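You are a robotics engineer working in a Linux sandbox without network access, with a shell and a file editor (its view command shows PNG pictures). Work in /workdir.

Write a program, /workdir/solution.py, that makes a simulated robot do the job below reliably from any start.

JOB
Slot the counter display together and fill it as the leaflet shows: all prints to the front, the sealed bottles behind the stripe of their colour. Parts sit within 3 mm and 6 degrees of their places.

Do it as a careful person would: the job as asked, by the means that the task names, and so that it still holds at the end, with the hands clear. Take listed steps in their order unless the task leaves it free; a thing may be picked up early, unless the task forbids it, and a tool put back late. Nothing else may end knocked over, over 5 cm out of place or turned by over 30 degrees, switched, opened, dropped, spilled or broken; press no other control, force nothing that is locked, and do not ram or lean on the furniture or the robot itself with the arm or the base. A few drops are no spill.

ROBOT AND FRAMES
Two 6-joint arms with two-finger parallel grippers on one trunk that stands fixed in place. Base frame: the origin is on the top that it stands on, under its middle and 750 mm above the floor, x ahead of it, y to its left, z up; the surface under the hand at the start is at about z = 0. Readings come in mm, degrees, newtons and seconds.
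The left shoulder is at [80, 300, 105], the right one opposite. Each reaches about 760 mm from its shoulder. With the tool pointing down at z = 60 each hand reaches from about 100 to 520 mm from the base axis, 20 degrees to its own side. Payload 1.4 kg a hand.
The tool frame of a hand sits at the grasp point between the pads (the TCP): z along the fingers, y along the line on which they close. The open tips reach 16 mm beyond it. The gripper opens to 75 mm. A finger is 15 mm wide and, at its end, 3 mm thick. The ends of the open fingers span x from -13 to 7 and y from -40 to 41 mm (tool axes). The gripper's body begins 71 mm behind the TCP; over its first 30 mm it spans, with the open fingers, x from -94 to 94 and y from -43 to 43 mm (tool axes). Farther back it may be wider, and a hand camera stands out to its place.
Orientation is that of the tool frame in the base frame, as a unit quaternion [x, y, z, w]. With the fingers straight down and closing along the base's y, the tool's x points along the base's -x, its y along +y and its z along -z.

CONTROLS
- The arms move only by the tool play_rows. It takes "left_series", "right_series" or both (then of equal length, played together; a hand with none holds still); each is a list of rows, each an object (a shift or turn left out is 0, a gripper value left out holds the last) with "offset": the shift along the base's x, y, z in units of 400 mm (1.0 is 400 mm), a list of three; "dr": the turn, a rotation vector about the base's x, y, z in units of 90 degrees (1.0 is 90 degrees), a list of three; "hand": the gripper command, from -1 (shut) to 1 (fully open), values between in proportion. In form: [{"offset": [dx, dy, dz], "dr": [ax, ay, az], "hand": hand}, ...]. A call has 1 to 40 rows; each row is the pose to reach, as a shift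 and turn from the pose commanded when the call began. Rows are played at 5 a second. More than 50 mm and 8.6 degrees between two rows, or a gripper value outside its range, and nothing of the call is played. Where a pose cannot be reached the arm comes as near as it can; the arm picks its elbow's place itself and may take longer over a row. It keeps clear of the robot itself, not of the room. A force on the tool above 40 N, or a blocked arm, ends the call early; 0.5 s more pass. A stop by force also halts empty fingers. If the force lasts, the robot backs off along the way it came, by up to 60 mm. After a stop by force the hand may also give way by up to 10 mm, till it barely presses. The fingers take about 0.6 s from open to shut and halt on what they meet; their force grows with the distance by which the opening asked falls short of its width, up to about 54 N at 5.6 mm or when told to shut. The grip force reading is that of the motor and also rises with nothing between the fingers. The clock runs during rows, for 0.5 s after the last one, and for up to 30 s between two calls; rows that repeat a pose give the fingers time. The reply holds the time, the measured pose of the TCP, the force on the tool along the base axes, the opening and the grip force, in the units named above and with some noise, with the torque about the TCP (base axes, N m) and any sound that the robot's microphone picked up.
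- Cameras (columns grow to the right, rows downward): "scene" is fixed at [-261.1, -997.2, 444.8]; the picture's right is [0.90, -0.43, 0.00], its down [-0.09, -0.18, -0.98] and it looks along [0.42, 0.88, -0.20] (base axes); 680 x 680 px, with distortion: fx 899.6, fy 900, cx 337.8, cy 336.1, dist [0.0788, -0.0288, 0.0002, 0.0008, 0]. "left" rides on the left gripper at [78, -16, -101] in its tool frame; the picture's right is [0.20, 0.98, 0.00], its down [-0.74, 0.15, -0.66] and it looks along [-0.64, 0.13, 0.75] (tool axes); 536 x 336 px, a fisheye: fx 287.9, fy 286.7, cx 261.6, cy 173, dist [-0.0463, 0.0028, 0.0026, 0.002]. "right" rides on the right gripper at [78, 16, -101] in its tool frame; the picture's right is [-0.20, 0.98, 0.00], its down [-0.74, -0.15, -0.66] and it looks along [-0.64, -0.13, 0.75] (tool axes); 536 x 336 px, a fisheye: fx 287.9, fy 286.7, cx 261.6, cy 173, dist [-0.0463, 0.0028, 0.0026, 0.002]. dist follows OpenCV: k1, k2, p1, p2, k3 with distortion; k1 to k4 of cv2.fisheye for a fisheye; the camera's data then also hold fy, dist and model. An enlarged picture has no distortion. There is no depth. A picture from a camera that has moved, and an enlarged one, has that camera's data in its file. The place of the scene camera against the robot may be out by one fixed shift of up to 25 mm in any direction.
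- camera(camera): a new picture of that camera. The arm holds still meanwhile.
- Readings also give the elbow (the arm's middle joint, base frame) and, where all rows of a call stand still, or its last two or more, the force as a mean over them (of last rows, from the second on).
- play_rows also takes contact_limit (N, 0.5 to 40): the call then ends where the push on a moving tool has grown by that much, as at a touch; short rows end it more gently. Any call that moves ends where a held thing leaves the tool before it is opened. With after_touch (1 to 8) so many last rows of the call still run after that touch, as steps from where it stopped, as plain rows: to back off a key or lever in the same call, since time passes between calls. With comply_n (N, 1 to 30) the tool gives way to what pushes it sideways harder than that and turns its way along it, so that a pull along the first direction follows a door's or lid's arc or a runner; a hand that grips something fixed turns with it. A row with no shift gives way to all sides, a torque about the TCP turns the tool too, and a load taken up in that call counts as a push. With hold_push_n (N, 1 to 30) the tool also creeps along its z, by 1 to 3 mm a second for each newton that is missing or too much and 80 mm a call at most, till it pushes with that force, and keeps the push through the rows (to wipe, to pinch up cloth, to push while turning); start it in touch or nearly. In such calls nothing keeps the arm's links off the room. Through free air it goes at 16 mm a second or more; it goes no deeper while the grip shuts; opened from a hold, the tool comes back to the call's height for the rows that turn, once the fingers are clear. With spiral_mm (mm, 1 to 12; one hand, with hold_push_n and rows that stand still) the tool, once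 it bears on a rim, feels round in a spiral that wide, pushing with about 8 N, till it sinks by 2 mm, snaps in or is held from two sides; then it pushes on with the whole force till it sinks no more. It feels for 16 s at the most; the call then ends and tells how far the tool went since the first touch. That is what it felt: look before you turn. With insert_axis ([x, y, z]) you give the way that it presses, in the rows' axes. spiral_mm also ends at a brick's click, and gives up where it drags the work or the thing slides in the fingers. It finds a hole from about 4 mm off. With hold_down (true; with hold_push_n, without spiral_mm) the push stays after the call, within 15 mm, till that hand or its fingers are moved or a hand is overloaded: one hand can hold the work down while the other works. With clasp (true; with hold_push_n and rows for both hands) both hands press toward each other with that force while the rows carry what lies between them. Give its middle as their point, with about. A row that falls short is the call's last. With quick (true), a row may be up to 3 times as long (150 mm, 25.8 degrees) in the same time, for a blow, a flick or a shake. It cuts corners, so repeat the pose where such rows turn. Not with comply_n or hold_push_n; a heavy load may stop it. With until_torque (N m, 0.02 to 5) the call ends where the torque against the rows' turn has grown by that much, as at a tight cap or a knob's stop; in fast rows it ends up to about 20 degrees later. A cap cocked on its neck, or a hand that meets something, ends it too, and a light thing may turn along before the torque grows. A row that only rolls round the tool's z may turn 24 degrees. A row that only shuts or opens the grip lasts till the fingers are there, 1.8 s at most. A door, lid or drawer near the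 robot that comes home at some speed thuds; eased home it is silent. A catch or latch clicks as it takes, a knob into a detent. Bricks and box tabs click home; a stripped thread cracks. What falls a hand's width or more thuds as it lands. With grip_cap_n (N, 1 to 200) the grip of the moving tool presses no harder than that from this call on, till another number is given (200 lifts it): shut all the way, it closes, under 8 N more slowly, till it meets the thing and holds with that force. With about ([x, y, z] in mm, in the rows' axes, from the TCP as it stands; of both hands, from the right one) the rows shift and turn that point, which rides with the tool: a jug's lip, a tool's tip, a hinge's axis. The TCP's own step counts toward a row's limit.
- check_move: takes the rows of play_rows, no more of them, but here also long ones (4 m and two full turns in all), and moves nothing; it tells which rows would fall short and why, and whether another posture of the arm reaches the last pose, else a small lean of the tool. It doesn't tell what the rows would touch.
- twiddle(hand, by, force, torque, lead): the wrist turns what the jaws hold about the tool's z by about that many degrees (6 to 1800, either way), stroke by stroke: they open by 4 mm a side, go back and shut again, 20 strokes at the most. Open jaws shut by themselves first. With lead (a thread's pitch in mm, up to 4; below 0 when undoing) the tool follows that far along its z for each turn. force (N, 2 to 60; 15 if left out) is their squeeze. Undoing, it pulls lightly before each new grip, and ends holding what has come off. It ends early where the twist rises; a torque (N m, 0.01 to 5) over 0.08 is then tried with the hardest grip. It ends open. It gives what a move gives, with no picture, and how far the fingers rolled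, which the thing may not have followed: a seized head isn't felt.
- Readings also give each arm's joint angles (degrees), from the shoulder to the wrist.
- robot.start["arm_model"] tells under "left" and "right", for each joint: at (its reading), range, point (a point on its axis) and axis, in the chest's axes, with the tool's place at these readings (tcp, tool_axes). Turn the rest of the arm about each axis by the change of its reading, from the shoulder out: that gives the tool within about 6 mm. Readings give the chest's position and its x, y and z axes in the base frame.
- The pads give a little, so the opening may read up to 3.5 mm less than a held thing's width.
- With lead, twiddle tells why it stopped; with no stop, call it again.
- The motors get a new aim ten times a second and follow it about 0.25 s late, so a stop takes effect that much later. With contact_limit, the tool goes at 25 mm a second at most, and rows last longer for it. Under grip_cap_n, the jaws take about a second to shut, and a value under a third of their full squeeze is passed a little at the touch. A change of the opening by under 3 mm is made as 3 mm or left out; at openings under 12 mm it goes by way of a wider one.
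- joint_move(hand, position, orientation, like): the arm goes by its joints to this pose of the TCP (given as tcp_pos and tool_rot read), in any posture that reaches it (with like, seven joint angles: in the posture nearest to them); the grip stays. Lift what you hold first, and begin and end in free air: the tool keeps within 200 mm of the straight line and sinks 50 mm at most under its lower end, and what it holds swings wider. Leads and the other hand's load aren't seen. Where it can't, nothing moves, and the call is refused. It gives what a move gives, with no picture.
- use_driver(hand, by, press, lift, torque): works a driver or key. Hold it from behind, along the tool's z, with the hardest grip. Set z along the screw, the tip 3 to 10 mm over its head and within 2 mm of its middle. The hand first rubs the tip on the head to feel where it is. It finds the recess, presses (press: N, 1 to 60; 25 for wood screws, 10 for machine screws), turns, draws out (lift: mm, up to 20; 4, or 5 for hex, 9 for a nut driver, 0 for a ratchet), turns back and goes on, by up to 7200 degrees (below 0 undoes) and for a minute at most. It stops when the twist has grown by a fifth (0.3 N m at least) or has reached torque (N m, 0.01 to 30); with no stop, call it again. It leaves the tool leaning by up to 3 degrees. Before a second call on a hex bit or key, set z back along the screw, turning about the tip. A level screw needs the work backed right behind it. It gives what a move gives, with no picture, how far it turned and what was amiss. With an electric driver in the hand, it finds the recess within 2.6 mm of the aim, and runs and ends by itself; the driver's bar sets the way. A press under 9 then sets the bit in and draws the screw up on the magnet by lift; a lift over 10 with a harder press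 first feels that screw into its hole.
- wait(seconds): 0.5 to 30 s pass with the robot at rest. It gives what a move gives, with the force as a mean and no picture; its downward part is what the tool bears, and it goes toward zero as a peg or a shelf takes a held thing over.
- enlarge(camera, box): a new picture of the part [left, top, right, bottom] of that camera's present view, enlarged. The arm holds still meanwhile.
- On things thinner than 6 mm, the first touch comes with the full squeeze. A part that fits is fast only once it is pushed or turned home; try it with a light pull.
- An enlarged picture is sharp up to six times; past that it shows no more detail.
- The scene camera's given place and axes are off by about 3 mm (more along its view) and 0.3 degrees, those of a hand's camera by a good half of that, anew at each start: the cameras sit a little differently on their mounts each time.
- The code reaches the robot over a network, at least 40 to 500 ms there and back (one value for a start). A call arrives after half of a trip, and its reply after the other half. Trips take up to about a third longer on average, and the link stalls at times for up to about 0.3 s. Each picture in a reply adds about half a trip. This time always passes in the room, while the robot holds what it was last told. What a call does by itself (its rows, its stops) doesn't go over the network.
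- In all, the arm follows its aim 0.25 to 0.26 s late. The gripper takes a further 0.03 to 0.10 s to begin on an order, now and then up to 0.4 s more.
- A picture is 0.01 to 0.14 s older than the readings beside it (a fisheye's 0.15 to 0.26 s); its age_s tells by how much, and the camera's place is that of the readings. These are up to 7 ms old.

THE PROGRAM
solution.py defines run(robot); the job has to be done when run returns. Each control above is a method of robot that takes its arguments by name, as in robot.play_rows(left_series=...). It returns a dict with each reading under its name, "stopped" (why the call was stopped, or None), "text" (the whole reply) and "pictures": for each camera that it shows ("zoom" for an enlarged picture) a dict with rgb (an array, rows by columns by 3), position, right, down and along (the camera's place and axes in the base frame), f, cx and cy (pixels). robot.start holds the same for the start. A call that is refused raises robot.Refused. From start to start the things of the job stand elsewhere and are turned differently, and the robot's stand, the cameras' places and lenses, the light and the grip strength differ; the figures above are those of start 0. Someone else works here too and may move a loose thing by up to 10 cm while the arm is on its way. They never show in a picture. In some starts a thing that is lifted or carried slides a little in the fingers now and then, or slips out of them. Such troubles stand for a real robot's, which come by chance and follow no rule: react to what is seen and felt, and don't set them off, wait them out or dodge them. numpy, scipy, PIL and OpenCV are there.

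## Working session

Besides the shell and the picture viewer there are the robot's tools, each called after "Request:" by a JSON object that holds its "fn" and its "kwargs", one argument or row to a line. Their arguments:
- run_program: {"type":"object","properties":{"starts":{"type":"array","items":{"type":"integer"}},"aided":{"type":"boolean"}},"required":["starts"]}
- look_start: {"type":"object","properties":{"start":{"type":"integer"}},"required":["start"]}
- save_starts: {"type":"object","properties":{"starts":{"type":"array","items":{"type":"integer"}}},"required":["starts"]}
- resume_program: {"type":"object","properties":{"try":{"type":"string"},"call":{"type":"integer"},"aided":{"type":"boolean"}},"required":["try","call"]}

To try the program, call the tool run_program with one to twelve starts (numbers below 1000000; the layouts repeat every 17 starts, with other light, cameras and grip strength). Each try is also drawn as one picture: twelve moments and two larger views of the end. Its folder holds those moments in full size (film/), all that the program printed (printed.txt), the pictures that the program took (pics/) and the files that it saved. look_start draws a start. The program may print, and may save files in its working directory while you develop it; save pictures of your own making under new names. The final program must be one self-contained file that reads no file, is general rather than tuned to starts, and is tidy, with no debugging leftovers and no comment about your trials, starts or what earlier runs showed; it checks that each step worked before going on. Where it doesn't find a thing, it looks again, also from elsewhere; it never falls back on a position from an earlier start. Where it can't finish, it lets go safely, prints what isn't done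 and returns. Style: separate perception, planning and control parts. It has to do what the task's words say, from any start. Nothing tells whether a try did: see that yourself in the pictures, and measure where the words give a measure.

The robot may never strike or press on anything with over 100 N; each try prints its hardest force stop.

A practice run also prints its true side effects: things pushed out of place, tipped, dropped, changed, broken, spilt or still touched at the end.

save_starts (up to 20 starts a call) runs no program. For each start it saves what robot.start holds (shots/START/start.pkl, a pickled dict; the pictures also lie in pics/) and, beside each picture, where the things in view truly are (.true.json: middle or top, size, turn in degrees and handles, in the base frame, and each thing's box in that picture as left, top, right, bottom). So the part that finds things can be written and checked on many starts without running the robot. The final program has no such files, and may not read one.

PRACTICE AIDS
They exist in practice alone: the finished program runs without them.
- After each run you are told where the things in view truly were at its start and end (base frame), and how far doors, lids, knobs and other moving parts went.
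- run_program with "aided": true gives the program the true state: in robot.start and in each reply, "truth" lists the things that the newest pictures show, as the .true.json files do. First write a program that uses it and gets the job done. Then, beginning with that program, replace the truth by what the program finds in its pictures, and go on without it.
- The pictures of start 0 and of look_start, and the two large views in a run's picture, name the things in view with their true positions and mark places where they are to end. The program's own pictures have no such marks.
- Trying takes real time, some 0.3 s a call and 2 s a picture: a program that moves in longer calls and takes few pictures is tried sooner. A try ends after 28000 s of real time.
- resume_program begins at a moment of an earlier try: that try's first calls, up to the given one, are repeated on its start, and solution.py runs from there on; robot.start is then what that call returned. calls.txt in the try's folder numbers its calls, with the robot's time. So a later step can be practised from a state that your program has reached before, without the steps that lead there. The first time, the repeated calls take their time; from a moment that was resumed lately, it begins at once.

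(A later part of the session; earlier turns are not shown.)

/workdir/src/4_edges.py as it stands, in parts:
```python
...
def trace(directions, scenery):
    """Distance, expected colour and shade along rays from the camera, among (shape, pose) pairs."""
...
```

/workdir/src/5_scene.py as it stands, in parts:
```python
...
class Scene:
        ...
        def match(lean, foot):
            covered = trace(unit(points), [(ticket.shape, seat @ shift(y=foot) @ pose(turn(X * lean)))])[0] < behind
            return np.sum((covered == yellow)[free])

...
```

Request:
{"fn": "run_program", "kwargs": {
  "starts": [73,83,84,85,86,87,88,89,90,91,92,93],
  "aided": true
}}

```text
start 73: the program ran to its end; ended at 1041 s after 656 calls; force stops 0; side effects: none; picture: runs/032_start73/film.png
truly, at the start (base frame, mm): price ticket middle [234.0, 40.0, 24.0], turned -90.0 degrees; short divider middle [266.0, 40.0, 33.0], turned -90.0 degrees; short divider middle [300.0, 40.0, 33.0], turned -90.0 degrees; long divider middle [335.0, 40.0, 33.0], turned -90.0 degrees; striped front board middle [369.0, 40.0, 34.0], turned -90.0 degrees; sloped side board middle [403.0, 40.0, 51.0], turned -90.0 degrees; sloped side board middle [437.0, 40.0, 51.0], turned -90.0 degrees; tall sign board middle [474.0, 40.0, 101.0], turned -90.0 degrees; sealed lemon spray middle [409.0, 480.0, 64.0], turned 3.0 degrees; sealed mint spray middle [277.0, 473.0, 64.0], turned 53.0 degrees; sealed rose spray middle [448.0, 326.0, 60.0], turned -154.0 degrees; sealed lemon spray middle [281.0, 407.0, 64.0], turned 153.0 degrees; sealed mint spray middle [413.0, 414.0, 64.0], turned -157.0 degrees; sealed rose spray middle [343.0, 477.0, 64.0], turned -107.0 degrees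; dust cap middle [395.0, -248.0, 112.0], turned 40.0 degrees; black spray button middle [395.0, -248.0, 113.0], slid to -0.0 (shut 0.0, open 6.0)
truly, at the end (base frame, mm): price ticket middle [233.0, 40.0, 24.0], turned -90.0 degrees; short divider middle [293.0, 217.0, 37.0], turned 0.0 degrees; short divider middle [293.0, 262.0, 37.0], turned 0.0 degrees; long divider middle [293.0, 240.0, 37.0], turned -90.0 degrees; striped front board middle [248.0, 240.0, 38.0], turned -90.0 degrees; sloped side board middle [294.0, 309.0, 55.0], turned 0.0 degrees; sloped side board middle [293.0, 172.0, 55.0], turned 0.0 degrees; tall sign board middle [340.0, 240.0, 105.0], turned -90.0 degrees; sealed lemon spray middle [272.0, 285.0, 80.0], turned -1.0 degrees; sealed mint spray middle [271.0, 241.0, 80.0], turned 0.0 degrees; sealed rose spray middle [272.0, 195.0, 80.0], turned 180.0 degrees; sealed lemon spray middle [316.0, 285.0, 80.0], turned 179.0 degrees; sealed mint spray middle [314.0, 240.0, 80.0], turned -180.0 degrees; sealed rose spray middle [316.0, 194.0, 80.0], turned -180.0 degrees; board rack middle [352.0, 40.0, 13.0], turned -90.0 degrees; spray bottle middle [395.0, -248.0, 48.0], turned 40.0 degrees
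truly, parts that move: black spray button slides from 0 (shut) to 6 (open) mm: -0 at the start, -0 to -0 on the way, -0 at the end; white spray button slides from 0 (shut) to 6 (open) mm: -0 at the start, -0 to -0 on the way, -0 at the end
Could not fit the price ticket: it does not enter its slot.
Not done: fit the price ticket; stand the price ticket upright

start 83: the program ran to its end; ended at 1157 s after 516 calls; force stops 0; side effects: none; picture: runs/032_start83/film.png
truly, at the start (base frame, mm): price ticket middle [234.0, 40.0, 24.0], turned -90.0 degrees; short divider middle [266.0, 40.0, 33.0], turned -90.0 degrees; short divider middle [300.0, 40.0, 33.0], turned -90.0 degrees; long divider middle [335.0, 40.0, 33.0], turned -90.0 degrees; striped front board middle [369.0, 40.0, 34.0], turned -90.0 degrees; sloped side board middle [403.0, 40.0, 51.0], turned -90.0 degrees; sloped side board middle [437.0, 40.0, 51.0], turned -90.0 degrees; tall sign board middle [474.0, 40.0, 101.0], turned -90.0 degrees; sealed lemon spray middle [431.0, 494.0, 64.0], turned 4.0 degrees; sealed mint spray middle [300.0, 485.0, 64.0], turned 54.0 degrees; sealed rose spray middle [370.0, 424.0, 64.0], turned 104.0 degrees; sealed lemon spray middle [453.0, 335.0, 60.0], turned -35.0 degrees; sealed mint spray middle [436.0, 428.0, 64.0], turned -156.0 degrees; sealed rose spray middle [366.0, 489.0, 64.0], turned -106.0 degrees; dust cap middle [395.0, -248.0, 112.0], turned 40.0 degrees; black spray button middle [395.0, -248.0, 113.0], slid to -0.0 (shut 0.0, open 6.0)
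truly, at the end (base frame, mm): price ticket middle [223.0, 240.0, 28.0], turned -90.0 degrees; short divider middle [293.0, 218.0, 37.0], turned 0.0 degrees; short divider middle [293.0, 262.0, 37.0], turned 0.0 degrees; long divider middle [293.0, 240.0, 37.0], turned -90.0 degrees; striped front board middle [248.0, 241.0, 38.0], turned -90.0 degrees; sloped side board middle [294.0, 308.0, 55.0], turned 0.0 degrees; sloped side board middle [293.0, 172.0, 55.0], turned 0.0 degrees; tall sign board middle [339.0, 240.0, 105.0], turned -90.0 degrees; sealed lemon spray middle [272.0, 285.0, 80.0], turned -1.0 degrees; sealed mint spray middle [314.0, 240.0, 80.0], turned -1.0 degrees; sealed rose spray middle [272.0, 196.0, 80.0], turned 0.0 degrees; sealed lemon spray middle [316.0, 285.0, 80.0], turned -1.0 degrees; sealed mint spray middle [271.0, 241.0, 80.0], turned 179.0 degrees; sealed rose spray middle [317.0, 194.0, 80.0], turned -180.0 degrees; dust cap middle [472.0, -277.0, 112.0], turned -70.0 degrees; white spray button middle [472.0, -277.0, 113.0], slid to -0.0 (shut 0.0, open 6.0)
truly, parts that move: black spray button slides from 0 (shut) to 6 (open) mm: -0 at the start, -0 to -0 on the way, -0 at the end; white spray button slides from 0 (shut) to 6 (open) mm: -0 at the start, -0 to -0 on the way, -0 at the end
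The display is put together and filled.

start 84: the program ran to its end; ended at 1365 s after 698 calls; force stops 0; side effects: none; picture: runs/032_start84/film.png
truly, at the start (base frame, mm): price ticket middle [234.0, 40.0, 24.0], turned -90.0 degrees; short divider middle [266.0, 40.0, 33.0], turned -90.0 degrees; short divider middle [300.0, 40.0, 33.0], turned -90.0 degrees; long divider middle [335.0, 40.0, 33.0], turned -90.0 degrees; striped front board middle [369.0, 40.0, 34.0], turned -90.0 degrees; sloped side board middle [403.0, 40.0, 51.0], turned -90.0 degrees; sloped side board middle [437.0, 40.0, 51.0], turned -90.0 degrees; tall sign board middle [474.0, 40.0, 101.0], turned -90.0 degrees; sealed lemon spray middle [384.0, 482.0, 64.0], turned 0.0 degrees; sealed mint spray middle [252.0, 482.0, 64.0], turned 50.0 degrees; sealed rose spray middle [318.0, 416.0, 64.0], turned 100.0 degrees; sealed lemon spray middle [430.0, 334.0, 60.0], turned 18.0 degrees; sealed mint spray middle [463.0, 453.0, 60.0], turned 174.0 degrees; sealed rose spray middle [318.0, 482.0, 64.0], turned -110.0 degrees; dust cap middle [395.0, -248.0, 112.0], turned 40.0 degrees; black spray button middle [395.0, -248.0, 113.0], slid to -0.0 (shut 0.0, open 6.0)
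truly, at the end (base frame, mm): price ticket middle [223.0, 241.0, 28.0], turned -90.0 degrees; short divider middle [293.0, 217.0, 37.0], turned 0.0 degrees; short divider middle [292.0, 263.0, 37.0], turned 0.0 degrees; long divider middle [293.0, 240.0, 37.0], turned -90.0 degrees; striped front board middle [248.0, 240.0, 38.0], turned -90.0 degrees; sloped side board middle [294.0, 309.0, 55.0], turned 0.0 degrees; sloped side board middle [293.0, 172.0, 55.0], turned 0.0 degrees; tall sign board middle [339.0, 240.0, 105.0], turned -90.0 degrees; sealed lemon spray middle [271.0, 286.0, 80.0], turned -1.0 degrees; sealed mint spray middle [315.0, 239.0, 80.0], turned 0.0 degrees; sealed rose spray middle [272.0, 195.0, 80.0], turned 180.0 degrees; sealed lemon spray middle [314.0, 286.0, 80.0], turned -1.0 degrees; sealed mint spray middle [272.0, 242.0, 80.0], turned 180.0 degrees; sealed rose spray middle [316.0, 195.0, 80.0], turned -179.0 degrees; dust cap middle [395.0, -248.0, 112.0], turned 40.0 degrees; black spray button middle [395.0, -248.0, 113.0], slid to -0.0 (shut 0.0, open 6.0)
truly, parts that move: black spray button slides from 0 (shut) to 6 (open) mm: -0 at the start, -0 to -0 on the way, -0 at the end; white spray button slides from 0 (shut) to 6 (open) mm: -0 at the start, -0 to -0 on the way, -0 at the end
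The display is put together and filled.

start 85: the program ran to its end; ended at 912 s after 548 calls; force stops 0; side effects: none; picture: runs/032_start85/film.png
truly, at the start (base frame, mm): price ticket middle [234.0, 40.0, 24.0], turned -90.0 degrees; short divider middle [266.0, 40.0, 33.0], turned -90.0 degrees; short divider middle [300.0, 40.0, 33.0], turned -90.0 degrees; long divider middle [335.0, 40.0, 33.0], turned -90.0 degrees; striped front board middle [369.0, 40.0, 34.0], turned -90.0 degrees; sloped side board middle [403.0, 40.0, 51.0], turned -90.0 degrees; sloped side board middle [437.0, 40.0, 51.0], turned -90.0 degrees; tall sign board middle [474.0, 40.0, 101.0], turned -90.0 degrees; sealed lemon spray middle [402.0, 499.0, 64.0], turned 8.0 degrees; sealed mint spray middle [271.0, 480.0, 64.0], turned 58.0 degrees; sealed rose spray middle [346.0, 425.0, 64.0], turned 108.0 degrees; sealed lemon spray middle [281.0, 415.0, 64.0], turned 158.0 degrees; sealed mint spray middle [411.0, 434.0, 64.0], turned -152.0 degrees; sealed rose spray middle [337.0, 490.0, 64.0], turned -102.0 degrees; dust cap middle [395.0, -248.0, 112.0], turned 40.0 degrees; black spray button middle [395.0, -248.0, 113.0], slid to -0.0 (shut 0.0, open 6.0)
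truly, at the end (base frame, mm): price ticket middle [223.0, 240.0, 28.0], turned -90.0 degrees; short divider middle [293.0, 217.0, 37.0], turned 0.0 degrees; short divider middle [292.0, 262.0, 37.0], turned 0.0 degrees; long divider middle [293.0, 239.0, 37.0], turned -90.0 degrees; striped front board middle [247.0, 240.0, 38.0], turned -90.0 degrees; sloped side board middle [293.0, 309.0, 55.0], turned 0.0 degrees; sloped side board middle [293.0, 172.0, 55.0], turned 0.0 degrees; tall sign board middle [337.0, 240.0, 105.0], turned -90.0 degrees; sealed lemon spray middle [270.0, 284.0, 80.0], turned -1.0 degrees; sealed mint spray middle [270.0, 238.0, 80.0], turned -1.0 degrees; sealed rose spray middle [316.0, 195.0, 80.0], turned 0.0 degrees; sealed lemon spray middle [314.0, 284.0, 80.0], turned 179.0 degrees; sealed mint spray middle [314.0, 238.0, 80.0], turned -180.0 degrees; sealed rose spray middle [270.0, 194.0, 80.0], turned 180.0 degrees; dust cap middle [395.0, -248.0, 112.0], turned 40.0 degrees; black spray button middle [395.0, -248.0, 113.0], slid to -0.0 (shut 0.0, open 6.0)
truly, parts that move: black spray button slides from 0 (shut) to 6 (open) mm: -0 at the start, -0 to -0 on the way, -0 at the end; white spray button slides from 0 (shut) to 6 (open) mm: -0 at the start, -0 to -0 on the way, -0 at the end
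The display is put together and filled.

start 86: the program ran to its end; ended at 965 s after 505 calls; force stops 0; side effects: none; picture: runs/032_start86/film.png
truly, at the start (base frame, mm): price ticket middle [234.0, 40.0, 24.0], turned -90.0 degrees; short divider middle [266.0, 40.0, 33.0], turned -90.0 degrees; short divider middle [300.0, 40.0, 33.0], turned -90.0 degrees; long divider middle [335.0, 40.0, 33.0], turned -90.0 degrees; striped front board middle [369.0, 40.0, 34.0], turned -90.0 degrees; sloped side board middle [403.0, 40.0, 51.0], turned -90.0 degrees; sloped side board middle [437.0, 40.0, 51.0], turned -90.0 degrees; tall sign board middle [474.0, 40.0, 101.0], turned -90.0 degrees; sealed lemon spray middle [413.0, 478.0, 64.0], turned -5.0 degrees; sealed mint spray middle [282.0, 489.0, 64.0], turned 45.0 degrees; sealed rose spray middle [396.0, 405.0, 64.0], turned 89.0 degrees; sealed lemon spray middle [322.0, 411.0, 64.0], turned -25.0 degrees; sealed mint spray middle [411.0, 326.0, 60.0], turned 114.0 degrees; sealed rose spray middle [348.0, 483.0, 64.0], turned -115.0 degrees; dust cap middle [395.0, -248.0, 112.0], turned 40.0 degrees; black spray button middle [395.0, -248.0, 113.0], slid to -0.0 (shut 0.0, open 6.0)
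truly, at the end (base frame, mm): price ticket middle [232.0, 40.0, 24.0], turned -90.0 degrees; short divider middle [293.0, 217.0, 37.0], turned 0.0 degrees; short divider middle [294.0, 263.0, 37.0], turned 0.0 degrees; long divider middle [293.0, 240.0, 37.0], turned -90.0 degrees; striped front board middle [247.0, 240.0, 38.0], turned -90.0 degrees; sloped side board middle [293.0, 308.0, 55.0], turned 0.0 degrees; sloped side board middle [293.0, 172.0, 55.0], turned 0.0 degrees; tall sign board middle [471.0, 41.0, 101.0], turned -90.0 degrees; sealed lemon spray middle [272.0, 285.0, 80.0], turned -1.0 degrees; sealed mint spray middle [282.0, 489.0, 64.0], turned 45.0 degrees; sealed rose spray middle [315.0, 195.0, 80.0], turned 0.0 degrees; sealed lemon spray middle [316.0, 284.0, 80.0], turned -1.0 degrees; sealed mint spray middle [317.0, 239.0, 80.0], turned 179.0 degrees; sealed rose spray middle [272.0, 196.0, 80.0], turned 180.0 degrees; dust cap middle [395.0, -248.0, 112.0], turned 40.0 degrees; black spray button middle [395.0, -248.0, 113.0], slid to -0.0 (shut 0.0, open 6.0)
truly, parts that move: black spray button slides from 0 (shut) to 6 (open) mm: -0 at the start, -0 to -0 on the way, -0 at the end
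Could not put in bottle 6 of 6: no bottle is found that can be taken.
Not done: put in bottle 6 of 6; fit the sign; fit the price ticket; stand the price ticket upright

start 87: the program ran to its end; ended at 1104 s after 521 calls; force stops 0; side effects: none; picture: runs/032_start87/film.png
truly, at the start (base frame, mm): price ticket middle [234.0, 90.0, 24.0], turned -90.0 degrees; short divider middle [266.0, 90.0, 33.0], turned -90.0 degrees; short divider middle [300.0, 90.0, 33.0], turned -90.0 degrees; long divider middle [335.0, 90.0, 33.0], turned -90.0 degrees; striped front board middle [369.0, 90.0, 34.0], turned -90.0 degrees; sloped side board middle [403.0, 90.0, 51.0], turned -90.0 degrees; sloped side board middle [437.0, 90.0, 51.0], turned -90.0 degrees; tall sign board middle [474.0, 90.0, 101.0], turned -90.0 degrees; sealed lemon spray middle [355.0, 531.0, 64.0], turned 8.0 degrees; sealed mint spray middle [225.0, 512.0, 64.0], turned 58.0 degrees; sealed rose spray middle [300.0, 457.0, 64.0], turned 108.0 degrees; sealed lemon spray middle [234.0, 447.0, 64.0], turned 158.0 degrees; sealed mint spray middle [459.0, 425.0, 60.0], turned 144.0 degrees; sealed rose spray middle [290.0, 522.0, 64.0], turned -102.0 degrees; dust cap middle [395.0, -198.0, 112.0], turned 40.0 degrees; black spray button middle [395.0, -198.0, 113.0], slid to -0.0 (shut 0.0, open 6.0)
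truly, at the end (base frame, mm): price ticket middle [223.0, 290.0, 28.0], turned -90.0 degrees; short divider middle [292.0, 268.0, 37.0], turned 0.0 degrees; short divider middle [292.0, 312.0, 37.0], turned 0.0 degrees; long divider middle [293.0, 290.0, 37.0], turned -90.0 degrees; striped front board middle [247.0, 290.0, 38.0], turned -90.0 degrees; sloped side board middle [293.0, 358.0, 55.0], turned 0.0 degrees; sloped side board middle [293.0, 222.0, 55.0], turned 0.0 degrees; tall sign board middle [338.0, 290.0, 105.0], turned -90.0 degrees; sealed lemon spray middle [315.0, 335.0, 80.0], turned -1.0 degrees; sealed mint spray middle [314.0, 289.0, 80.0], turned 0.0 degrees; sealed rose spray middle [270.0, 246.0, 80.0], turned -1.0 degrees; sealed lemon spray middle [271.0, 335.0, 80.0], turned 179.0 degrees; sealed mint spray middle [271.0, 290.0, 80.0], turned 180.0 degrees; sealed rose spray middle [316.0, 244.0, 80.0], turned -179.0 degrees; dust cap middle [395.0, -198.0, 112.0], turned 40.0 degrees; black spray button middle [395.0, -198.0, 113.0], slid to -0.0 (shut 0.0, open 6.0)
truly, parts that move: black spray button slides from 0 (shut) to 6 (open) mm: -0 at the start, -0 to -0 on the way, -0 at the end
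The display is put together and filled.

start 88: the program ran to its end; ended at 1999 s after 905 calls; force stops 0; side effects: none; picture: runs/032_start88/film.png
truly, at the start (base frame, mm): price ticket middle [234.0, 40.0, 24.0], turned -90.0 degrees; short divider middle [266.0, 40.0, 33.0], turned -90.0 degrees; short divider middle [300.0, 40.0, 33.0], turned -90.0 degrees; long divider middle [335.0, 40.0, 33.0], turned -90.0 degrees; striped front board middle [369.0, 40.0, 34.0], turned -90.0 degrees; sloped side board middle [403.0, 40.0, 51.0], turned -90.0 degrees; sloped side board middle [437.0, 40.0, 51.0], turned -90.0 degrees; tall sign board middle [474.0, 40.0, 101.0], turned -90.0 degrees; sealed lemon spray middle [367.0, 481.0, 64.0], turned -2.0 degrees; sealed mint spray middle [235.0, 486.0, 64.0], turned 48.0 degrees; sealed rose spray middle [299.0, 418.0, 64.0], turned 98.0 degrees; sealed lemon spray middle [422.0, 325.0, 60.0], turned 22.0 degrees; sealed mint spray middle [365.0, 415.0, 64.0], turned -162.0 degrees; sealed rose spray middle [301.0, 484.0, 64.0], turned -112.0 degrees; dust cap middle [395.0, -248.0, 112.0], turned 40.0 degrees; black spray button middle [395.0, -248.0, 113.0], slid to -0.0 (shut 0.0, open 6.0)
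truly, at the end (base frame, mm): price ticket middle [223.0, 240.0, 28.0], turned -90.0 degrees; short divider middle [292.0, 217.0, 37.0], turned 0.0 degrees; short divider middle [292.0, 262.0, 37.0], turned 0.0 degrees; long divider middle [292.0, 240.0, 37.0], turned -90.0 degrees; striped front board middle [248.0, 240.0, 38.0], turned -90.0 degrees; sloped side board middle [294.0, 308.0, 55.0], turned 0.0 degrees; sloped side board middle [293.0, 172.0, 55.0], turned 0.0 degrees; tall sign board middle [399.0, 243.0, 54.0], turned -92.0 degrees; sealed lemon spray middle [271.0, 285.0, 80.0], turned -1.0 degrees; sealed mint spray middle [270.0, 239.0, 80.0], turned -1.0 degrees; sealed rose spray middle [271.0, 193.0, 80.0], turned 0.0 degrees; sealed lemon spray middle [314.0, 285.0, 81.0], turned -1.0 degrees; sealed mint spray middle [312.0, 239.0, 81.0], turned 180.0 degrees; sealed rose spray middle [311.0, 193.0, 81.0], turned 180.0 degrees; dust cap middle [395.0, -248.0, 112.0], turned 40.0 degrees; black spray button middle [395.0, -248.0, 113.0], slid to -0.0 (shut 0.0, open 6.0)
truly, parts that move: black spray button slides from 0 (shut) to 6 (open) mm: -0 at the start, -0 to -0 on the way, -0 at the end
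The display is put together and filled.

start 89: the program ran to its end; ended at 894 s after 547 calls; force stops 0; side effects: none; picture: runs/032_start89/film.png
truly, at the start (base frame, mm): price ticket middle [234.0, 90.0, 24.0], turned -90.0 degrees; short divider middle [266.0, 90.0, 33.0], turned -90.0 degrees; short divider middle [300.0, 90.0, 33.0], turned -90.0 degrees; long divider middle [335.0, 90.0, 33.0], turned -90.0 degrees; striped front board middle [369.0, 90.0, 34.0], turned -90.0 degrees; sloped side board middle [403.0, 90.0, 51.0], turned -90.0 degrees; sloped side board middle [437.0, 90.0, 51.0], turned -90.0 degrees; tall sign board middle [474.0, 90.0, 101.0], turned -90.0 degrees; sealed lemon spray middle [398.0, 518.0, 64.0], turned 0.0 degrees; sealed mint spray middle [266.0, 518.0, 64.0], turned 50.0 degrees; sealed rose spray middle [382.0, 439.0, 64.0], turned 167.0 degrees; sealed lemon spray middle [266.0, 452.0, 64.0], turned 150.0 degrees; sealed mint spray middle [457.0, 459.0, 60.0], turned 95.0 degrees; sealed rose spray middle [332.0, 518.0, 64.0], turned -110.0 degrees; dust cap middle [395.0, -198.0, 112.0], turned 40.0 degrees; black spray button middle [395.0, -198.0, 113.0], slid to -0.0 (shut 0.0, open 6.0)
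truly, at the end (base frame, mm): price ticket middle [222.0, 290.0, 28.0], turned -90.0 degrees; short divider middle [293.0, 268.0, 37.0], turned 0.0 degrees; short divider middle [292.0, 313.0, 37.0], turned 0.0 degrees; long divider middle [293.0, 291.0, 37.0], turned -90.0 degrees; striped front board middle [247.0, 290.0, 38.0], turned -90.0 degrees; sloped side board middle [293.0, 358.0, 55.0], turned 0.0 degrees; sloped side board middle [293.0, 222.0, 55.0], turned 0.0 degrees; tall sign board middle [339.0, 290.0, 105.0], turned -90.0 degrees; sealed lemon spray middle [270.0, 336.0, 80.0], turned 0.0 degrees; sealed mint spray middle [314.0, 291.0, 80.0], turned -1.0 degrees; sealed rose spray middle [272.0, 245.0, 80.0], turned -180.0 degrees; sealed lemon spray middle [314.0, 335.0, 80.0], turned 180.0 degrees; sealed mint spray middle [271.0, 289.0, 80.0], turned 0.0 degrees; sealed rose spray middle [315.0, 246.0, 80.0], turned -180.0 degrees; dust cap middle [395.0, -198.0, 112.0], turned 40.0 degrees; black spray button middle [395.0, -198.0, 113.0], slid to -0.0 (shut 0.0, open 6.0)
truly, parts that move: black spray button slides from 0 (shut) to 6 (open) mm: -0 at the start, -0 to -0 on the way, -0 at the end; white spray button slides from 0 (shut) to 6 (open) mm: -0 at the start, -0 to -0 on the way, -0 at the end
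The display is put together and filled.

start 90: the program ran to its end; ended at 1111 s after 605 calls; force stops 0; side effects: none; picture: runs/032_start90/film.png
truly, at the start (base frame, mm): price ticket middle [234.0, 40.0, 24.0], turned -90.0 degrees; short divider middle [266.0, 40.0, 33.0], turned -90.0 degrees; short divider middle [300.0, 40.0, 33.0], turned -90.0 degrees; long divider middle [335.0, 40.0, 33.0], turned -90.0 degrees; striped front board middle [369.0, 40.0, 34.0], turned -90.0 degrees; sloped side board middle [403.0, 40.0, 51.0], turned -90.0 degrees; sloped side board middle [437.0, 40.0, 51.0], turned -90.0 degrees; tall sign board middle [474.0, 40.0, 101.0], turned -90.0 degrees; sealed lemon spray middle [409.0, 480.0, 64.0], turned 3.0 degrees; sealed mint spray middle [277.0, 473.0, 64.0], turned 53.0 degrees; sealed rose spray middle [448.0, 326.0, 60.0], turned -154.0 degrees; sealed lemon spray middle [281.0, 407.0, 64.0], turned 153.0 degrees; sealed mint spray middle [413.0, 414.0, 64.0], turned -157.0 degrees; sealed rose spray middle [343.0, 477.0, 64.0], turned -107.0 degrees; dust cap middle [395.0, -248.0, 112.0], turned 40.0 degrees; black spray button middle [395.0, -248.0, 113.0], slid to -0.0 (shut 0.0, open 6.0)
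truly, at the end (base frame, mm): price ticket middle [223.0, 239.0, 28.0], turned -90.0 degrees; short divider middle [292.0, 218.0, 37.0], turned 0.0 degrees; short divider middle [292.0, 263.0, 37.0], turned 0.0 degrees; long divider middle [293.0, 240.0, 37.0], turned -90.0 degrees; striped front board middle [247.0, 240.0, 38.0], turned -90.0 degrees; sloped side board middle [293.0, 308.0, 55.0], turned 0.0 degrees; sloped side board middle [294.0, 172.0, 55.0], turned 0.0 degrees; tall sign board middle [339.0, 240.0, 105.0], turned -90.0 degrees; sealed lemon spray middle [271.0, 285.0, 80.0], turned -1.0 degrees; sealed mint spray middle [270.0, 241.0, 80.0], turned 0.0 degrees; sealed rose spray middle [270.0, 196.0, 80.0], turned -180.0 degrees; sealed lemon spray middle [315.0, 286.0, 80.0], turned 179.0 degrees; sealed mint spray middle [314.0, 239.0, 80.0], turned 179.0 degrees; sealed rose spray middle [315.0, 195.0, 80.0], turned -180.0 degrees; dust cap middle [395.0, -248.0, 112.0], turned 40.0 degrees; black spray button middle [395.0, -248.0, 113.0], slid to -0.0 (shut 0.0, open 6.0)
truly, parts that move: black spray button slides from 0 (shut) to 6 (open) mm: -0 at the start, -0 to -0 on the way, -0 at the end; white spray button slides from 0 (shut) to 6 (open) mm: -0 at the start, -0 to -0 on the way, -0 at the end
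The display is put together and filled.

start 91: the program ran to its end; ended at 931 s after 553 calls; force stops 0; side effects: none; picture: runs/032_start91/film.png
truly, at the start (base frame, mm): price ticket middle [234.0, 40.0, 24.0], turned -90.0 degrees; short divider middle [266.0, 40.0, 33.0], turned -90.0 degrees; short divider middle [300.0, 40.0, 33.0], turned -90.0 degrees; long divider middle [335.0, 40.0, 33.0], turned -90.0 degrees; striped front board middle [369.0, 40.0, 34.0], turned -90.0 degrees; sloped side board middle [403.0, 40.0, 51.0], turned -90.0 degrees; sloped side board middle [437.0, 40.0, 51.0], turned -90.0 degrees; tall sign board middle [474.0, 40.0, 101.0], turned -90.0 degrees; sealed lemon spray middle [406.0, 504.0, 64.0], turned 18.0 degrees; sealed mint spray middle [280.0, 464.0, 64.0], turned 68.0 degrees; sealed rose spray middle [363.0, 421.0, 64.0], turned 118.0 degrees; sealed lemon spray middle [300.0, 401.0, 64.0], turned 168.0 degrees; sealed mint spray middle [426.0, 441.0, 64.0], turned -142.0 degrees; sealed rose spray middle [343.0, 484.0, 64.0], turned -92.0 degrees; dust cap middle [395.0, -248.0, 112.0], turned 40.0 degrees; black spray button middle [395.0, -248.0, 113.0], slid to -0.0 (shut 0.0, open 6.0)
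truly, at the end (base frame, mm): price ticket middle [223.0, 239.0, 28.0], turned -90.0 degrees; short divider middle [293.0, 217.0, 37.0], turned 0.0 degrees; short divider middle [293.0, 262.0, 37.0], turned 0.0 degrees; long divider middle [293.0, 240.0, 37.0], turned -90.0 degrees; striped front board middle [247.0, 240.0, 38.0], turned -90.0 degrees; sloped side board middle [293.0, 308.0, 55.0], turned 0.0 degrees; sloped side board middle [293.0, 172.0, 55.0], turned 0.0 degrees; tall sign board middle [338.0, 240.0, 105.0], turned -90.0 degrees; sealed lemon spray middle [272.0, 285.0, 80.0], turned -1.0 degrees; sealed mint spray middle [271.0, 240.0, 80.0], turned 0.0 degrees; sealed rose spray middle [272.0, 194.0, 80.0], turned 180.0 degrees; sealed lemon spray middle [316.0, 286.0, 80.0], turned 179.0 degrees; sealed mint spray middle [314.0, 239.0, 80.0], turned 180.0 degrees; sealed rose spray middle [315.0, 194.0, 80.0], turned -180.0 degrees; dust cap middle [395.0, -248.0, 112.0], turned 40.0 degrees; black spray button middle [395.0, -248.0, 113.0], slid to -0.0 (shut 0.0, open 6.0)
truly, parts that move: black spray button slides from 0 (shut) to 6 (open) mm: -0 at the start, -0 to -0 on the way, -0 at the end
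The display is put together and filled.

start 92: the program ran to its end; ended at 1003 s after 571 calls; force stops 0; side effects: none; picture: runs/032_start92/film.png
truly, at the start (base frame, mm): price ticket middle [234.0, 40.0, 24.0], turned -90.0 degrees; short divider middle [266.0, 40.0, 33.0], turned -90.0 degrees; short divider middle [300.0, 40.0, 33.0], turned -90.0 degrees; long divider middle [335.0, 40.0, 33.0], turned -90.0 degrees; striped front board middle [369.0, 40.0, 34.0], turned -90.0 degrees; sloped side board middle [403.0, 40.0, 51.0], turned -90.0 degrees; sloped side board middle [437.0, 40.0, 51.0], turned -90.0 degrees; tall sign board middle [474.0, 40.0, 101.0], turned -90.0 degrees; sealed lemon spray middle [369.0, 497.0, 64.0], turned 6.0 degrees; sealed mint spray middle [238.0, 484.0, 64.0], turned 56.0 degrees; sealed rose spray middle [441.0, 331.0, 60.0], turned 147.0 degrees; sealed lemon spray middle [276.0, 409.0, 64.0], turned 37.0 degrees; sealed mint spray middle [376.0, 432.0, 64.0], turned -154.0 degrees; sealed rose spray middle [303.0, 490.0, 64.0], turned -104.0 degrees; dust cap middle [395.0, -248.0, 112.0], turned 40.0 degrees; black spray button middle [395.0, -248.0, 113.0], slid to -0.0 (shut 0.0, open 6.0)
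truly, at the end (base frame, mm): price ticket middle [223.0, 239.0, 28.0], turned -90.0 degrees; short divider middle [292.0, 217.0, 37.0], turned 0.0 degrees; short divider middle [292.0, 262.0, 37.0], turned 0.0 degrees; long divider middle [293.0, 239.0, 37.0], turned -90.0 degrees; striped front board middle [247.0, 240.0, 38.0], turned -90.0 degrees; sloped side board middle [293.0, 308.0, 55.0], turned 0.0 degrees; sloped side board middle [293.0, 172.0, 55.0], turned 0.0 degrees; tall sign board middle [339.0, 240.0, 105.0], turned -90.0 degrees; sealed lemon spray middle [314.0, 285.0, 80.0], turned -1.0 degrees; sealed mint spray middle [314.0, 240.0, 80.0], turned 0.0 degrees; sealed rose spray middle [272.0, 195.0, 80.0], turned 179.0 degrees; sealed lemon spray middle [270.0, 284.0, 80.0], turned -1.0 degrees; sealed mint spray middle [272.0, 241.0, 80.0], turned -180.0 degrees; sealed rose spray middle [315.0, 195.0, 80.0], turned -179.0 degrees; dust cap middle [395.0, -248.0, 112.0], turned 40.0 degrees; black spray button middle [395.0, -248.0, 113.0], slid to -0.0 (shut 0.0, open 6.0)
truly, parts that move: black spray button slides from 0 (shut) to 6 (open) mm: -0 at the start, -0 to -0 on the way, -0 at the end; pink spray button slides from 0 (shut) to 6 (open) mm: -0 at the start, -0 to -0 on the way, -0 at the end; white spray button slides from 0 (shut) to 6 (open) mm: -0 at the start, -0 to -0 on the way, -0 at the end
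The display is put together and filled.

start 93: the program ran to its end; ended at 1343 s after 547 calls; force stops 0; side effects: none; picture: runs/032_start93/film.png
truly, at the start (base frame, mm): price ticket middle [234.0, 40.0, 24.0], turned -90.0 degrees; short divider middle [266.0, 40.0, 33.0], turned -90.0 degrees; short divider middle [300.0, 40.0, 33.0], turned -90.0 degrees; long divider middle [335.0, 40.0, 33.0], turned -90.0 degrees; striped front board middle [369.0, 40.0, 34.0], turned -90.0 degrees; sloped side board middle [403.0, 40.0, 51.0], turned -90.0 degrees; sloped side board middle [437.0, 40.0, 51.0], turned -90.0 degrees; tall sign board middle [474.0, 40.0, 101.0], turned -90.0 degrees; sealed lemon spray middle [372.0, 463.0, 64.0], turned 0.0 degrees; sealed mint spray middle [240.0, 462.0, 64.0], turned 50.0 degrees; sealed rose spray middle [306.0, 397.0, 64.0], turned 100.0 degrees; sealed lemon spray middle [240.0, 396.0, 64.0], turned 150.0 degrees; sealed mint spray middle [461.0, 337.0, 60.0], turned 129.0 degrees; sealed rose spray middle [306.0, 463.0, 64.0], turned -110.0 degrees; dust cap middle [395.0, -248.0, 112.0], turned 40.0 degrees; black spray button middle [395.0, -248.0, 113.0], slid to -0.0 (shut 0.0, open 6.0)
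truly, at the end (base frame, mm): price ticket middle [223.0, 241.0, 28.0], turned -90.0 degrees; short divider middle [293.0, 217.0, 37.0], turned 0.0 degrees; short divider middle [293.0, 262.0, 37.0], turned 0.0 degrees; long divider middle [293.0, 240.0, 37.0], turned -90.0 degrees; striped front board middle [248.0, 241.0, 38.0], turned -90.0 degrees; sloped side board middle [293.0, 308.0, 55.0], turned 0.0 degrees; sloped side board middle [293.0, 172.0, 55.0], turned 0.0 degrees; tall sign board middle [337.0, 245.0, 103.0], turned -93.0 degrees; sealed lemon spray middle [271.0, 286.0, 80.0], turned -1.0 degrees; sealed mint spray middle [269.0, 241.0, 80.0], turned 0.0 degrees; sealed rose spray middle [271.0, 195.0, 80.0], turned -180.0 degrees; sealed lemon spray middle [315.0, 285.0, 80.0], turned 179.0 degrees; sealed mint spray middle [315.0, 241.0, 80.0], turned 179.0 degrees; sealed rose spray middle [316.0, 194.0, 80.0], turned -180.0 degrees; dust cap middle [395.0, -248.0, 112.0], turned 40.0 degrees; black spray button middle [395.0, -248.0, 113.0], slid to -0.0 (shut 0.0, open 6.0)
truly, parts that move: black spray button slides from 0 (shut) to 6 (open) mm: -0 at the start, -0 to -0 on the way, -0 at the end; white spray button slides from 0 (shut) to 6 (open) mm: -0 at the start, -0 to -0 on the way, -0 at the end
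The display is put together and filled.
```

```bash
cd /workdir; cat dev/ev.py; for s in 88 93 84; do echo == $s; grep "STEP\|TROUBLE\|SITS.*False\|GATE sign\|STOPPED\|NOTE" runs/032_start$s/trace.txt | cut -c1-110 | tr '\n' ';'; echo; done
```

```text
# truth changes per call: ev.py RUN first last [filter]
import sys,pickle,glob,numpy as np
r=sys.argv[1]; a,b=int(sys.argv[2]),int(sys.argv[3]); flt=sys.argv[4] if len(sys.argv)>4 else ''
L=pickle.load(open(glob.glob('/workdir/runs/'+r)[-1]+'/log.pkl','rb'))
ab=lambda n:''.join(w[0] for w in n.split())
S=[]
for name,n,kw,rep in L:
    if name=='fit' or 'truth' not in rep: continue
    out=[]; used=set()
    for t in rep['truth']:
        if 'centre' not in t or t.get('yaw') is None: continue
        c=np.array(t['centre']); cand=[(np.linalg.norm(s['c']-c),i) for i,s in enumerate(S) if s['name']==t['name'] and i not in used]
        same=sum(u['name']==t['name'] for u in rep['truth'])
        have=sum(s['name']==t['name'] for s in S)
        if not cand or (have<same and min(cand)[0]>5):
            S.append(dict(name=t['name'],c=c,y=t['yaw'],t=t['tilt'])); used.add(len(S)-1); continue
        # exact matches of other entries come first
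        others=[np.array(u['centre']) for u in rep['truth'] if u['name']==t['name'] and u is not t]
        cand=[(d+(1000 if d>3 and any(np.linalg.norm(S[i]['c']-o)<3 for o in others) else 0),i) for d,i in cand]
        d,i=min(cand); s=S[i]; used.add(i)
        if np.any(s['c']!=c) or s['y']!=t['yaw'] or s['t']!=t['tilt']:
            if flt in t['name']: out.append('%s%d %s y%g t%g'%(ab(t['name']),i,','.join('%g'%v for v in c),t['yaw'],t['tilt']))
            s.update(c=c,y=t['yaw'],t=t['tilt'])
    if a<=n<=b and out: print(n,name[:4],'open',rep.get('left_opening'),'|','; '.join(out))
== 88
STEP 0 find the base and the rack call 0 t 0.0;STEP 1 take up the sign call 13 t 45.0;STEP 2 fit the left side board call 31 t 85.9;STEP 3 fit the right side board call 56 t 120.8;STEP 4 fit the long divider call 83 t 161.3;STEP 5 fit the left short divider call 118 t 207.1;STEP 6 fit the right short divider call 157 t 254.4;STEP 7 fit the front board call 192 t 303.1;STEP 8 put in bottle 1 of 6 call 221 t 347.5;STEP 9 put in bottle 2 of 6 call 259 t 402.3;STEP 10 put in bottle 3 of 6 call 288 t 440.4;STEP 11 put in bottle 4 of 6 call 323 t 480.8;STEP 12 put in bottle 5 of 6 call 351 t 520.6;  TROUBLE 364 Trouble('it slides in the fingers');STEP 12 put in bottle 5 of 6 call 364 t 537.7;STEP 13 put in bottle 6 of 6 call 393 t 577.2;STEP 14 fit the sign call 425 t 621.9;  GATE sign 44 calls 10;  TROUBLE 585 Trouble('it does not enter its slot');STEP 14 fit the sign call 585 t 1095.5;  GATE sign 44 calls 9;  TROUBLE 738 Trouble('it does not enter its slot');STEP 14 fit the sign call 738 t 1553.8;  GATE sign 44 calls 28;  GATE sign 37 calls 64;STEP 15 fit the price ticket call 866 t 1922.4;STEP 16 stand the price ticket upright call 895 t 1974.0;
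== 93
STEP 0 find the base and the rack call 0 t 0.0;STEP 1 take up the sign call 13 t 51.2;STEP 2 fit the left side board call 31 t 105.0;STEP 3 fit the right side board call 58 t 156.1;STEP 4 fit the long divider call 91 t 220.8;STEP 5 fit the left short divider call 120 t 286.1;STEP 6 fit the right short divider call 154 t 346.3;STEP 7 fit the front board call 190 t 418.5;STEP 8 put in bottle 1 of 6 call 222 t 486.0;STEP 9 put in bottle 2 of 6 call 259 t 560.2;STEP 10 put in bottle 3 of 6 call 292 t 633.9;STEP 11 put in bottle 4 of 6 call 325 t 707.7;STEP 12 put in bottle 5 of 6 call 355 t 767.0;STEP 13 put in bottle 6 of 6 call 382 t 822.5;STEP 14 fit the sign call 415 t 899.6;  GATE sign 44 calls 18;  GATE sign 37 calls 37;STEP 15 fit the price ticket call 510 t 1253.0;STEP 16 stand the price ticket upright call 537 t 1312.3;
== 84
STEP 0 find the base and the rack call 0 t 0.0;STEP 1 take up the sign call 13 t 40.3;STEP 2 fit the left side board call 32 t 83.5;STEP 3 fit the right side board call 67 t 130.0;STEP 4 fit the long divider call 100 t 175.0;STEP 5 fit the left short divider call 131 t 218.8;STEP 6 fit the right short divider call 171 t 268.9;STEP 7 fit the front board call 212 t 321.7;STEP 8 put in bottle 1 of 6 call 245 t 371.9;STEP 9 put in bottle 2 of 6 call 286 t 433.0;STEP 10 put in bottle 3 of 6 call 316 t 474.4;STEP 11 put in bottle 4 of 6 call 347 t 513.4;STEP 12 put in bottle 5 of 6 call 382 t 562.5;STEP 13 put in bottle 6 of 6 call 416 t 613.7;STEP 14 fit the sign call 448 t 659.2;  GATE sign 44 calls 8;  TROUBLE 595 Trouble('it does not enter its slot');STEP 14 fit the sign call 595 t 1124.6;  GATE sign 44 calls 22;  GATE sign 37 calls 5;STEP 15 fit the price ticket call 652 t 1306.2;STEP 16 stand the price ticket upright call 688 t 1349.8;
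```

View /workdir/runs/032_start93/film.png

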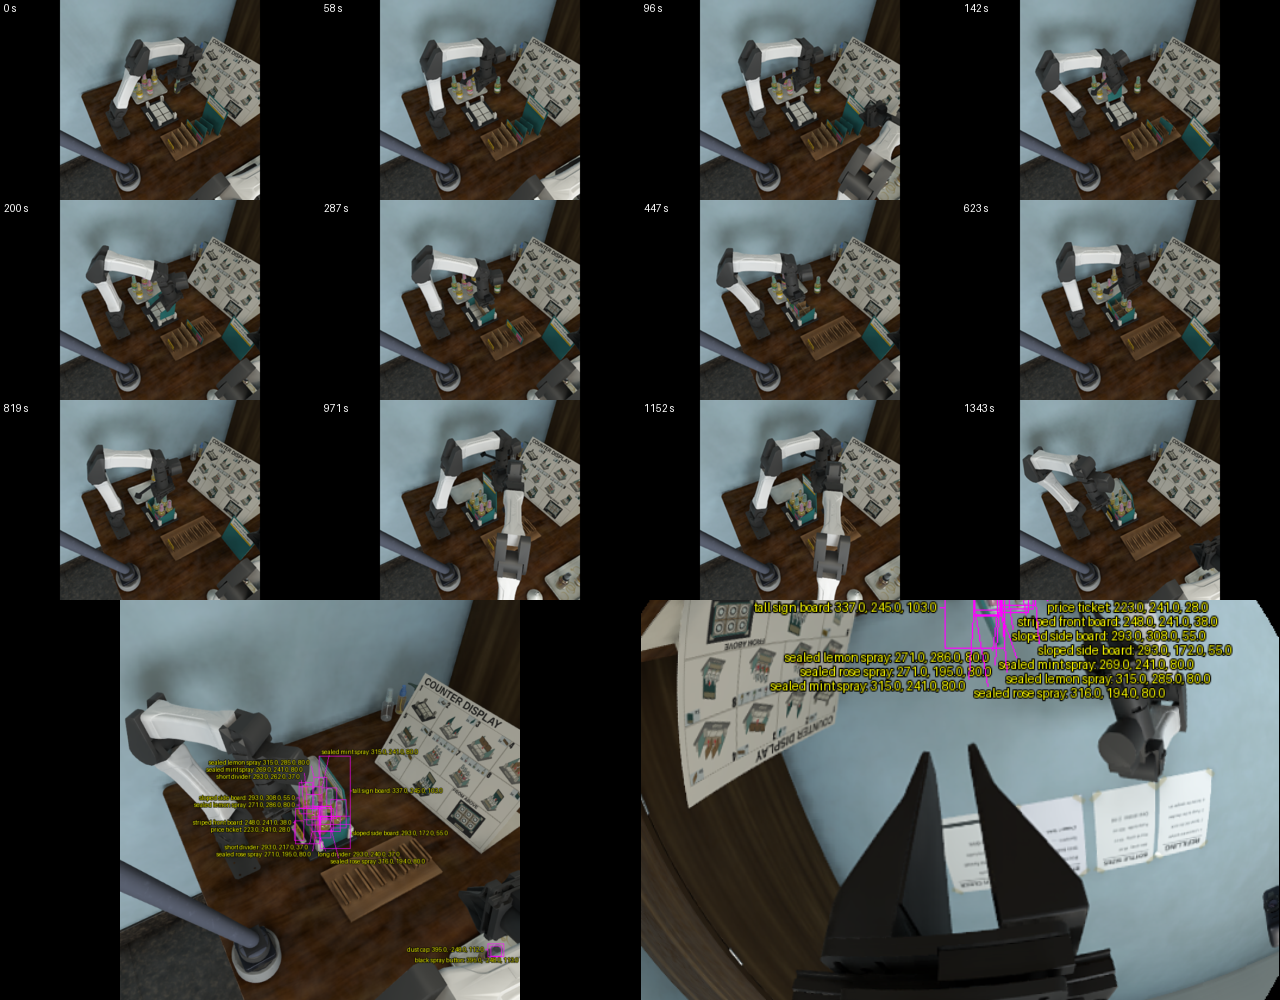

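```bash
cd /workdir; cat > dev/t77.py <<'E'
# the sign: seen against true, per watch
import sys,re,pickle,numpy as np
r='/workdir/runs/'+sys.argv[1]; a,b=int(sys.argv[2]),int(sys.argv[3])
T={}
for e in pickle.load(open(r+'/log.pkl','rb')):
    if e[0]!='fit' and 'truth' in e[3]:
        for t in e[3]['truth']:
            if 'sign' in t['name']: T[e[1]]=t
n=0; q=[]; base=''
for l in open(r+'/trace.txt'):
    m=re.match(r'  (best_of|fit) (\d+) (\S+)(.*)',l)
    if m:
        n=int(m.group(2))
        if m.group(3)=='sign': q.append(m.group(4).split()[1])
        elif m.group(3)=='base': base=l.split()[-1] if m.group(1)=='fit' else m.group(4).split()[1]
    if not a<=n<=b: q=[]; continue
    if l.startswith('    at ['):
        t=T.get(n,{}); p=l.split('[')
        f=lambda s:' '.join(s.split(']')[0].split())
        print(n,'b',base,'q',','.join(q),'| foot',f(p[1]),'| rot',f(p[2]),'| F',f(p[4]),'| true',t.get('centre'),t.get('yaw'),t.get('tilt'),t.get('foot_top_z')); q=[]
    elif 'GATE' in l or 'TROUBLE' in l or 'SITS' in l: print(l.rstrip(),q)
E
python3 dev/t77.py 032_start93 415 510 | sed 's/\.0,/,/g; s/\.0\]/]/g'
```

```text
  SITS lb True []
422 b 0.36 q 0.52,0.28,0.31 | foot 5.4 17.9 77.2 5.4 20.2 79.2 | rot -0.7 -0.9 1. | F -4.4 -4.6 -2.4 | true [359, 237, 153] -89.0 2 [59, 247]
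425 b 0.37 q 0.33,0.25 | foot 0.4 14.5 60.2 0.4 14.6 60.9 | rot 0.4 -0.3 0. | F 4.5 5. 1.2 | true [353, 241, 135] -90.0 1 [41, 228]
429 b 0.31 q 0.47,0.47 | foot 2.8 9. 49.9 2. 9. 63.9 | rot -0.1 -6.2 -0. | F 4.6 4.8 0.8 | true [349, 247, 133] -90.0 6 [34, 232]
433 b 0.34 q 0.45,0.46 | foot 3.1 9.1 46.9 2.3 8.9 61.1 | rot -0.3 -6.4 -0.1 | F 0.9 1.3 -2. | true [349, 247, 131] -90.0 6 [32, 230]
436 b 0.34 q 0.45,0.45 | foot 2.8 9.5 47.9 2.1 9. 61.4 | rot -0.2 -6. -0.2 | F 5.3 7.9 2.4 | true [349, 246, 132] -91.0 6 [34, 231]
439 b 0.35 q 0.45,0.45 | foot 3.6 9.5 48.6 2.9 8.9 62.3 | rot -0.3 -6.1 -0.3 | F 1.3 1.1 -1. | true [349, 246, 134] -91.0 6 [36, 232]
443 b 0.34 q 0.47,0.46 | foot 3.9 9.5 48.8 3.2 8.9 62.5 | rot -0.3 -6.1 -0.3 | F -1.2 -2.8 -2.8 | true [349, 246, 135] -91.0 6 [37, 234]
446 b 0.36 q 0.47,0.46 | foot 2.4 9.6 43.8 1.8 8.8 56.8 | rot 0.1 -5.8 -0.3 | F 1.1 -1.4 -2.6 | true [349, 246, 130] -91.0 5 [32, 228]
449 b 0.35 q 0.47,0.46 | foot 2.6 9.3 43.8 1.9 8.7 57.1 | rot 0.3 -5.9 -0.3 | F 7.9 6.6 2. | true [348, 246, 131] -91.0 5 [33, 229]
452 b 0.37 q 0.47,0.47 | foot 2.8 9.4 42.8 2.1 8.7 56.2 | rot 0.4 -6. -0.3 | F 3. 1. -1.6 | true [348, 246, 131] -91.0 5 [33, 229]
456 b 0.36 q 0.46,0.46 | foot 2.9 9.8 45.6 2.2 8.6 58.9 | rot 0.4 -5.9 -0.5 | F 3.8 2.5 1.1 | true [348, 246, 135] -91.0 5 [37, 233]
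459 b 0.40 q 0.46,0.47 | foot 2.9 9.8 44.2 2.2 8.7 57.5 | rot 0.5 -5.9 -0.5 | F 2.1 0.2 0.4 | true [348, 246, 135] -91.0 5 [37, 233]
461 b 0.34 q 0.44,0.44 | foot -1. 11.1 33.2 -1.6 9.4 44.5 | rot 0.4 -5. -0.7 | F 6. 5.8 1.8 | true [349, 248, 122] -91.0 5 [25, 220]
  GATE sign 44 calls 18 []
465 b 0.36 q 0.45,0.45 | foot 1.4 10.3 35.4 0.7 9. 48.8 | rot 0.2 -6. -0.6 | F 3.5 1.3 2.4 | true [348, 247, 126] -91.0 5 [28, 224]
468 b 0.34 q 0.43,0.43 | foot 0.1 10.6 33. -0.6 9.3 46.1 | rot 0.4 -5.8 -0.6 | F 7.5 5.2 2.2 | true [348, 248, 122] -91.0 5 [24, 220]
471 b 0.35 q 0.43,0.43 | foot 1. 10.2 33.3 0.3 9.2 46.7 | rot 0.5 -6. -0.5 | F 3.1 2.6 0.6 | true [348, 248, 124] -91.0 5 [25, 222]
474 b 0.35 q 0.45,0.45 | foot 1.1 10.4 33.1 0.4 9.2 46.4 | rot 0.4 -5.9 -0.5 | F 3.5 1.8 1.3 | true [348, 248, 123] -91.0 5 [25, 221]
477 b 0.35 q 0.43,0.44 | foot 1.1 10.4 32.8 0.4 9.2 46.2 | rot 0.5 -6. -0.5 | F 1.5 0.1 -1.5 | true [348, 247, 123] -91.0 5 [25, 221]
479 b 0.33 q 0.31,0.43 | foot -3.2 14.1 36.3 -3.3 11. 31.3 | rot 1.8 2.2 -1.4 | F 4.6 4.6 1.6 | true [348, 239, 117] -91.0 2 [23, 210]
482 b 0.36 q 0.35,0.42 | foot 3. 10.9 31.2 2.1 9.8 46.1 | rot 1. -6.7 -0.4 | F 6.9 5.6 2.6 | true [348, 247, 122] -91.0 7 [22, 222]
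486 b 0.37 q 0.44,0.43 | foot 4.3 10.7 32.3 3.4 9.6 46.8 | rot 0.7 -6.5 -0.4 | F 5. 3.7 0.6 | true [348, 245, 123] -91.0 7 [24, 222]
489 b 0.34 q 0.42,0.43 | foot 3.7 11.1 32.5 3. 9.6 46.3 | rot 0.8 -6.2 -0.6 | F -1.1 -4.3 -3.9 | true [348, 245, 124] -91.0 6 [25, 223]
492 b 0.37 q 0.44,0.43 | foot 3.4 11.1 33.6 2.7 9.6 47.4 | rot 0.8 -6.1 -0.6 | F 5.1 3.2 2.5 | true [348, 246, 124] -91.0 6 [25, 223]
496 b 0.36 q 0.44,0.44 | foot 3.1 11.1 31.3 2.3 9.6 45.3 | rot 0.8 -6.2 -0.6 | F -1.6 -5.7 -5.6 | true [348, 246, 122] -91.0 6 [23, 221]
498 b 0.31 q 0.27,0.33 | foot 0.1 13.4 30.8 0.1 11. 30.2 | rot 1.9 0.3 -1.1 | F 5. 5.1 1. | true [349, 238, 115] -92.0 1 [22, 207]
  GATE sign 37 calls 37 []
500 b 0.33 q 0.44,0.45 | foot -9.5 12.5 23.2 -9.6 9.2 17.8 | rot 2.2 2.4 -1.5 | F 3.4 0.7 4.9 | true [346, 245, 106] -91.0 2 [12, 200]
502 b 0.35 q 0.45,0.44 | foot -8.4 11.9 23. -8.5 9.1 17.2 | rot 2. 2.5 -1.3 | F -0.5 -0.9 4.5 | true [346, 244, 106] -91.0 2 [12, 200]
504 b 0.34 q 0.43,0.44 | foot -9.3 12.2 23. -9.5 9.6 17. | rot 2.3 2.7 -1.2 | F -0.2 -1. 5.3 | true [346, 245, 106] -91.0 2 [12, 200]
  SITS sign True ['0.12']
```

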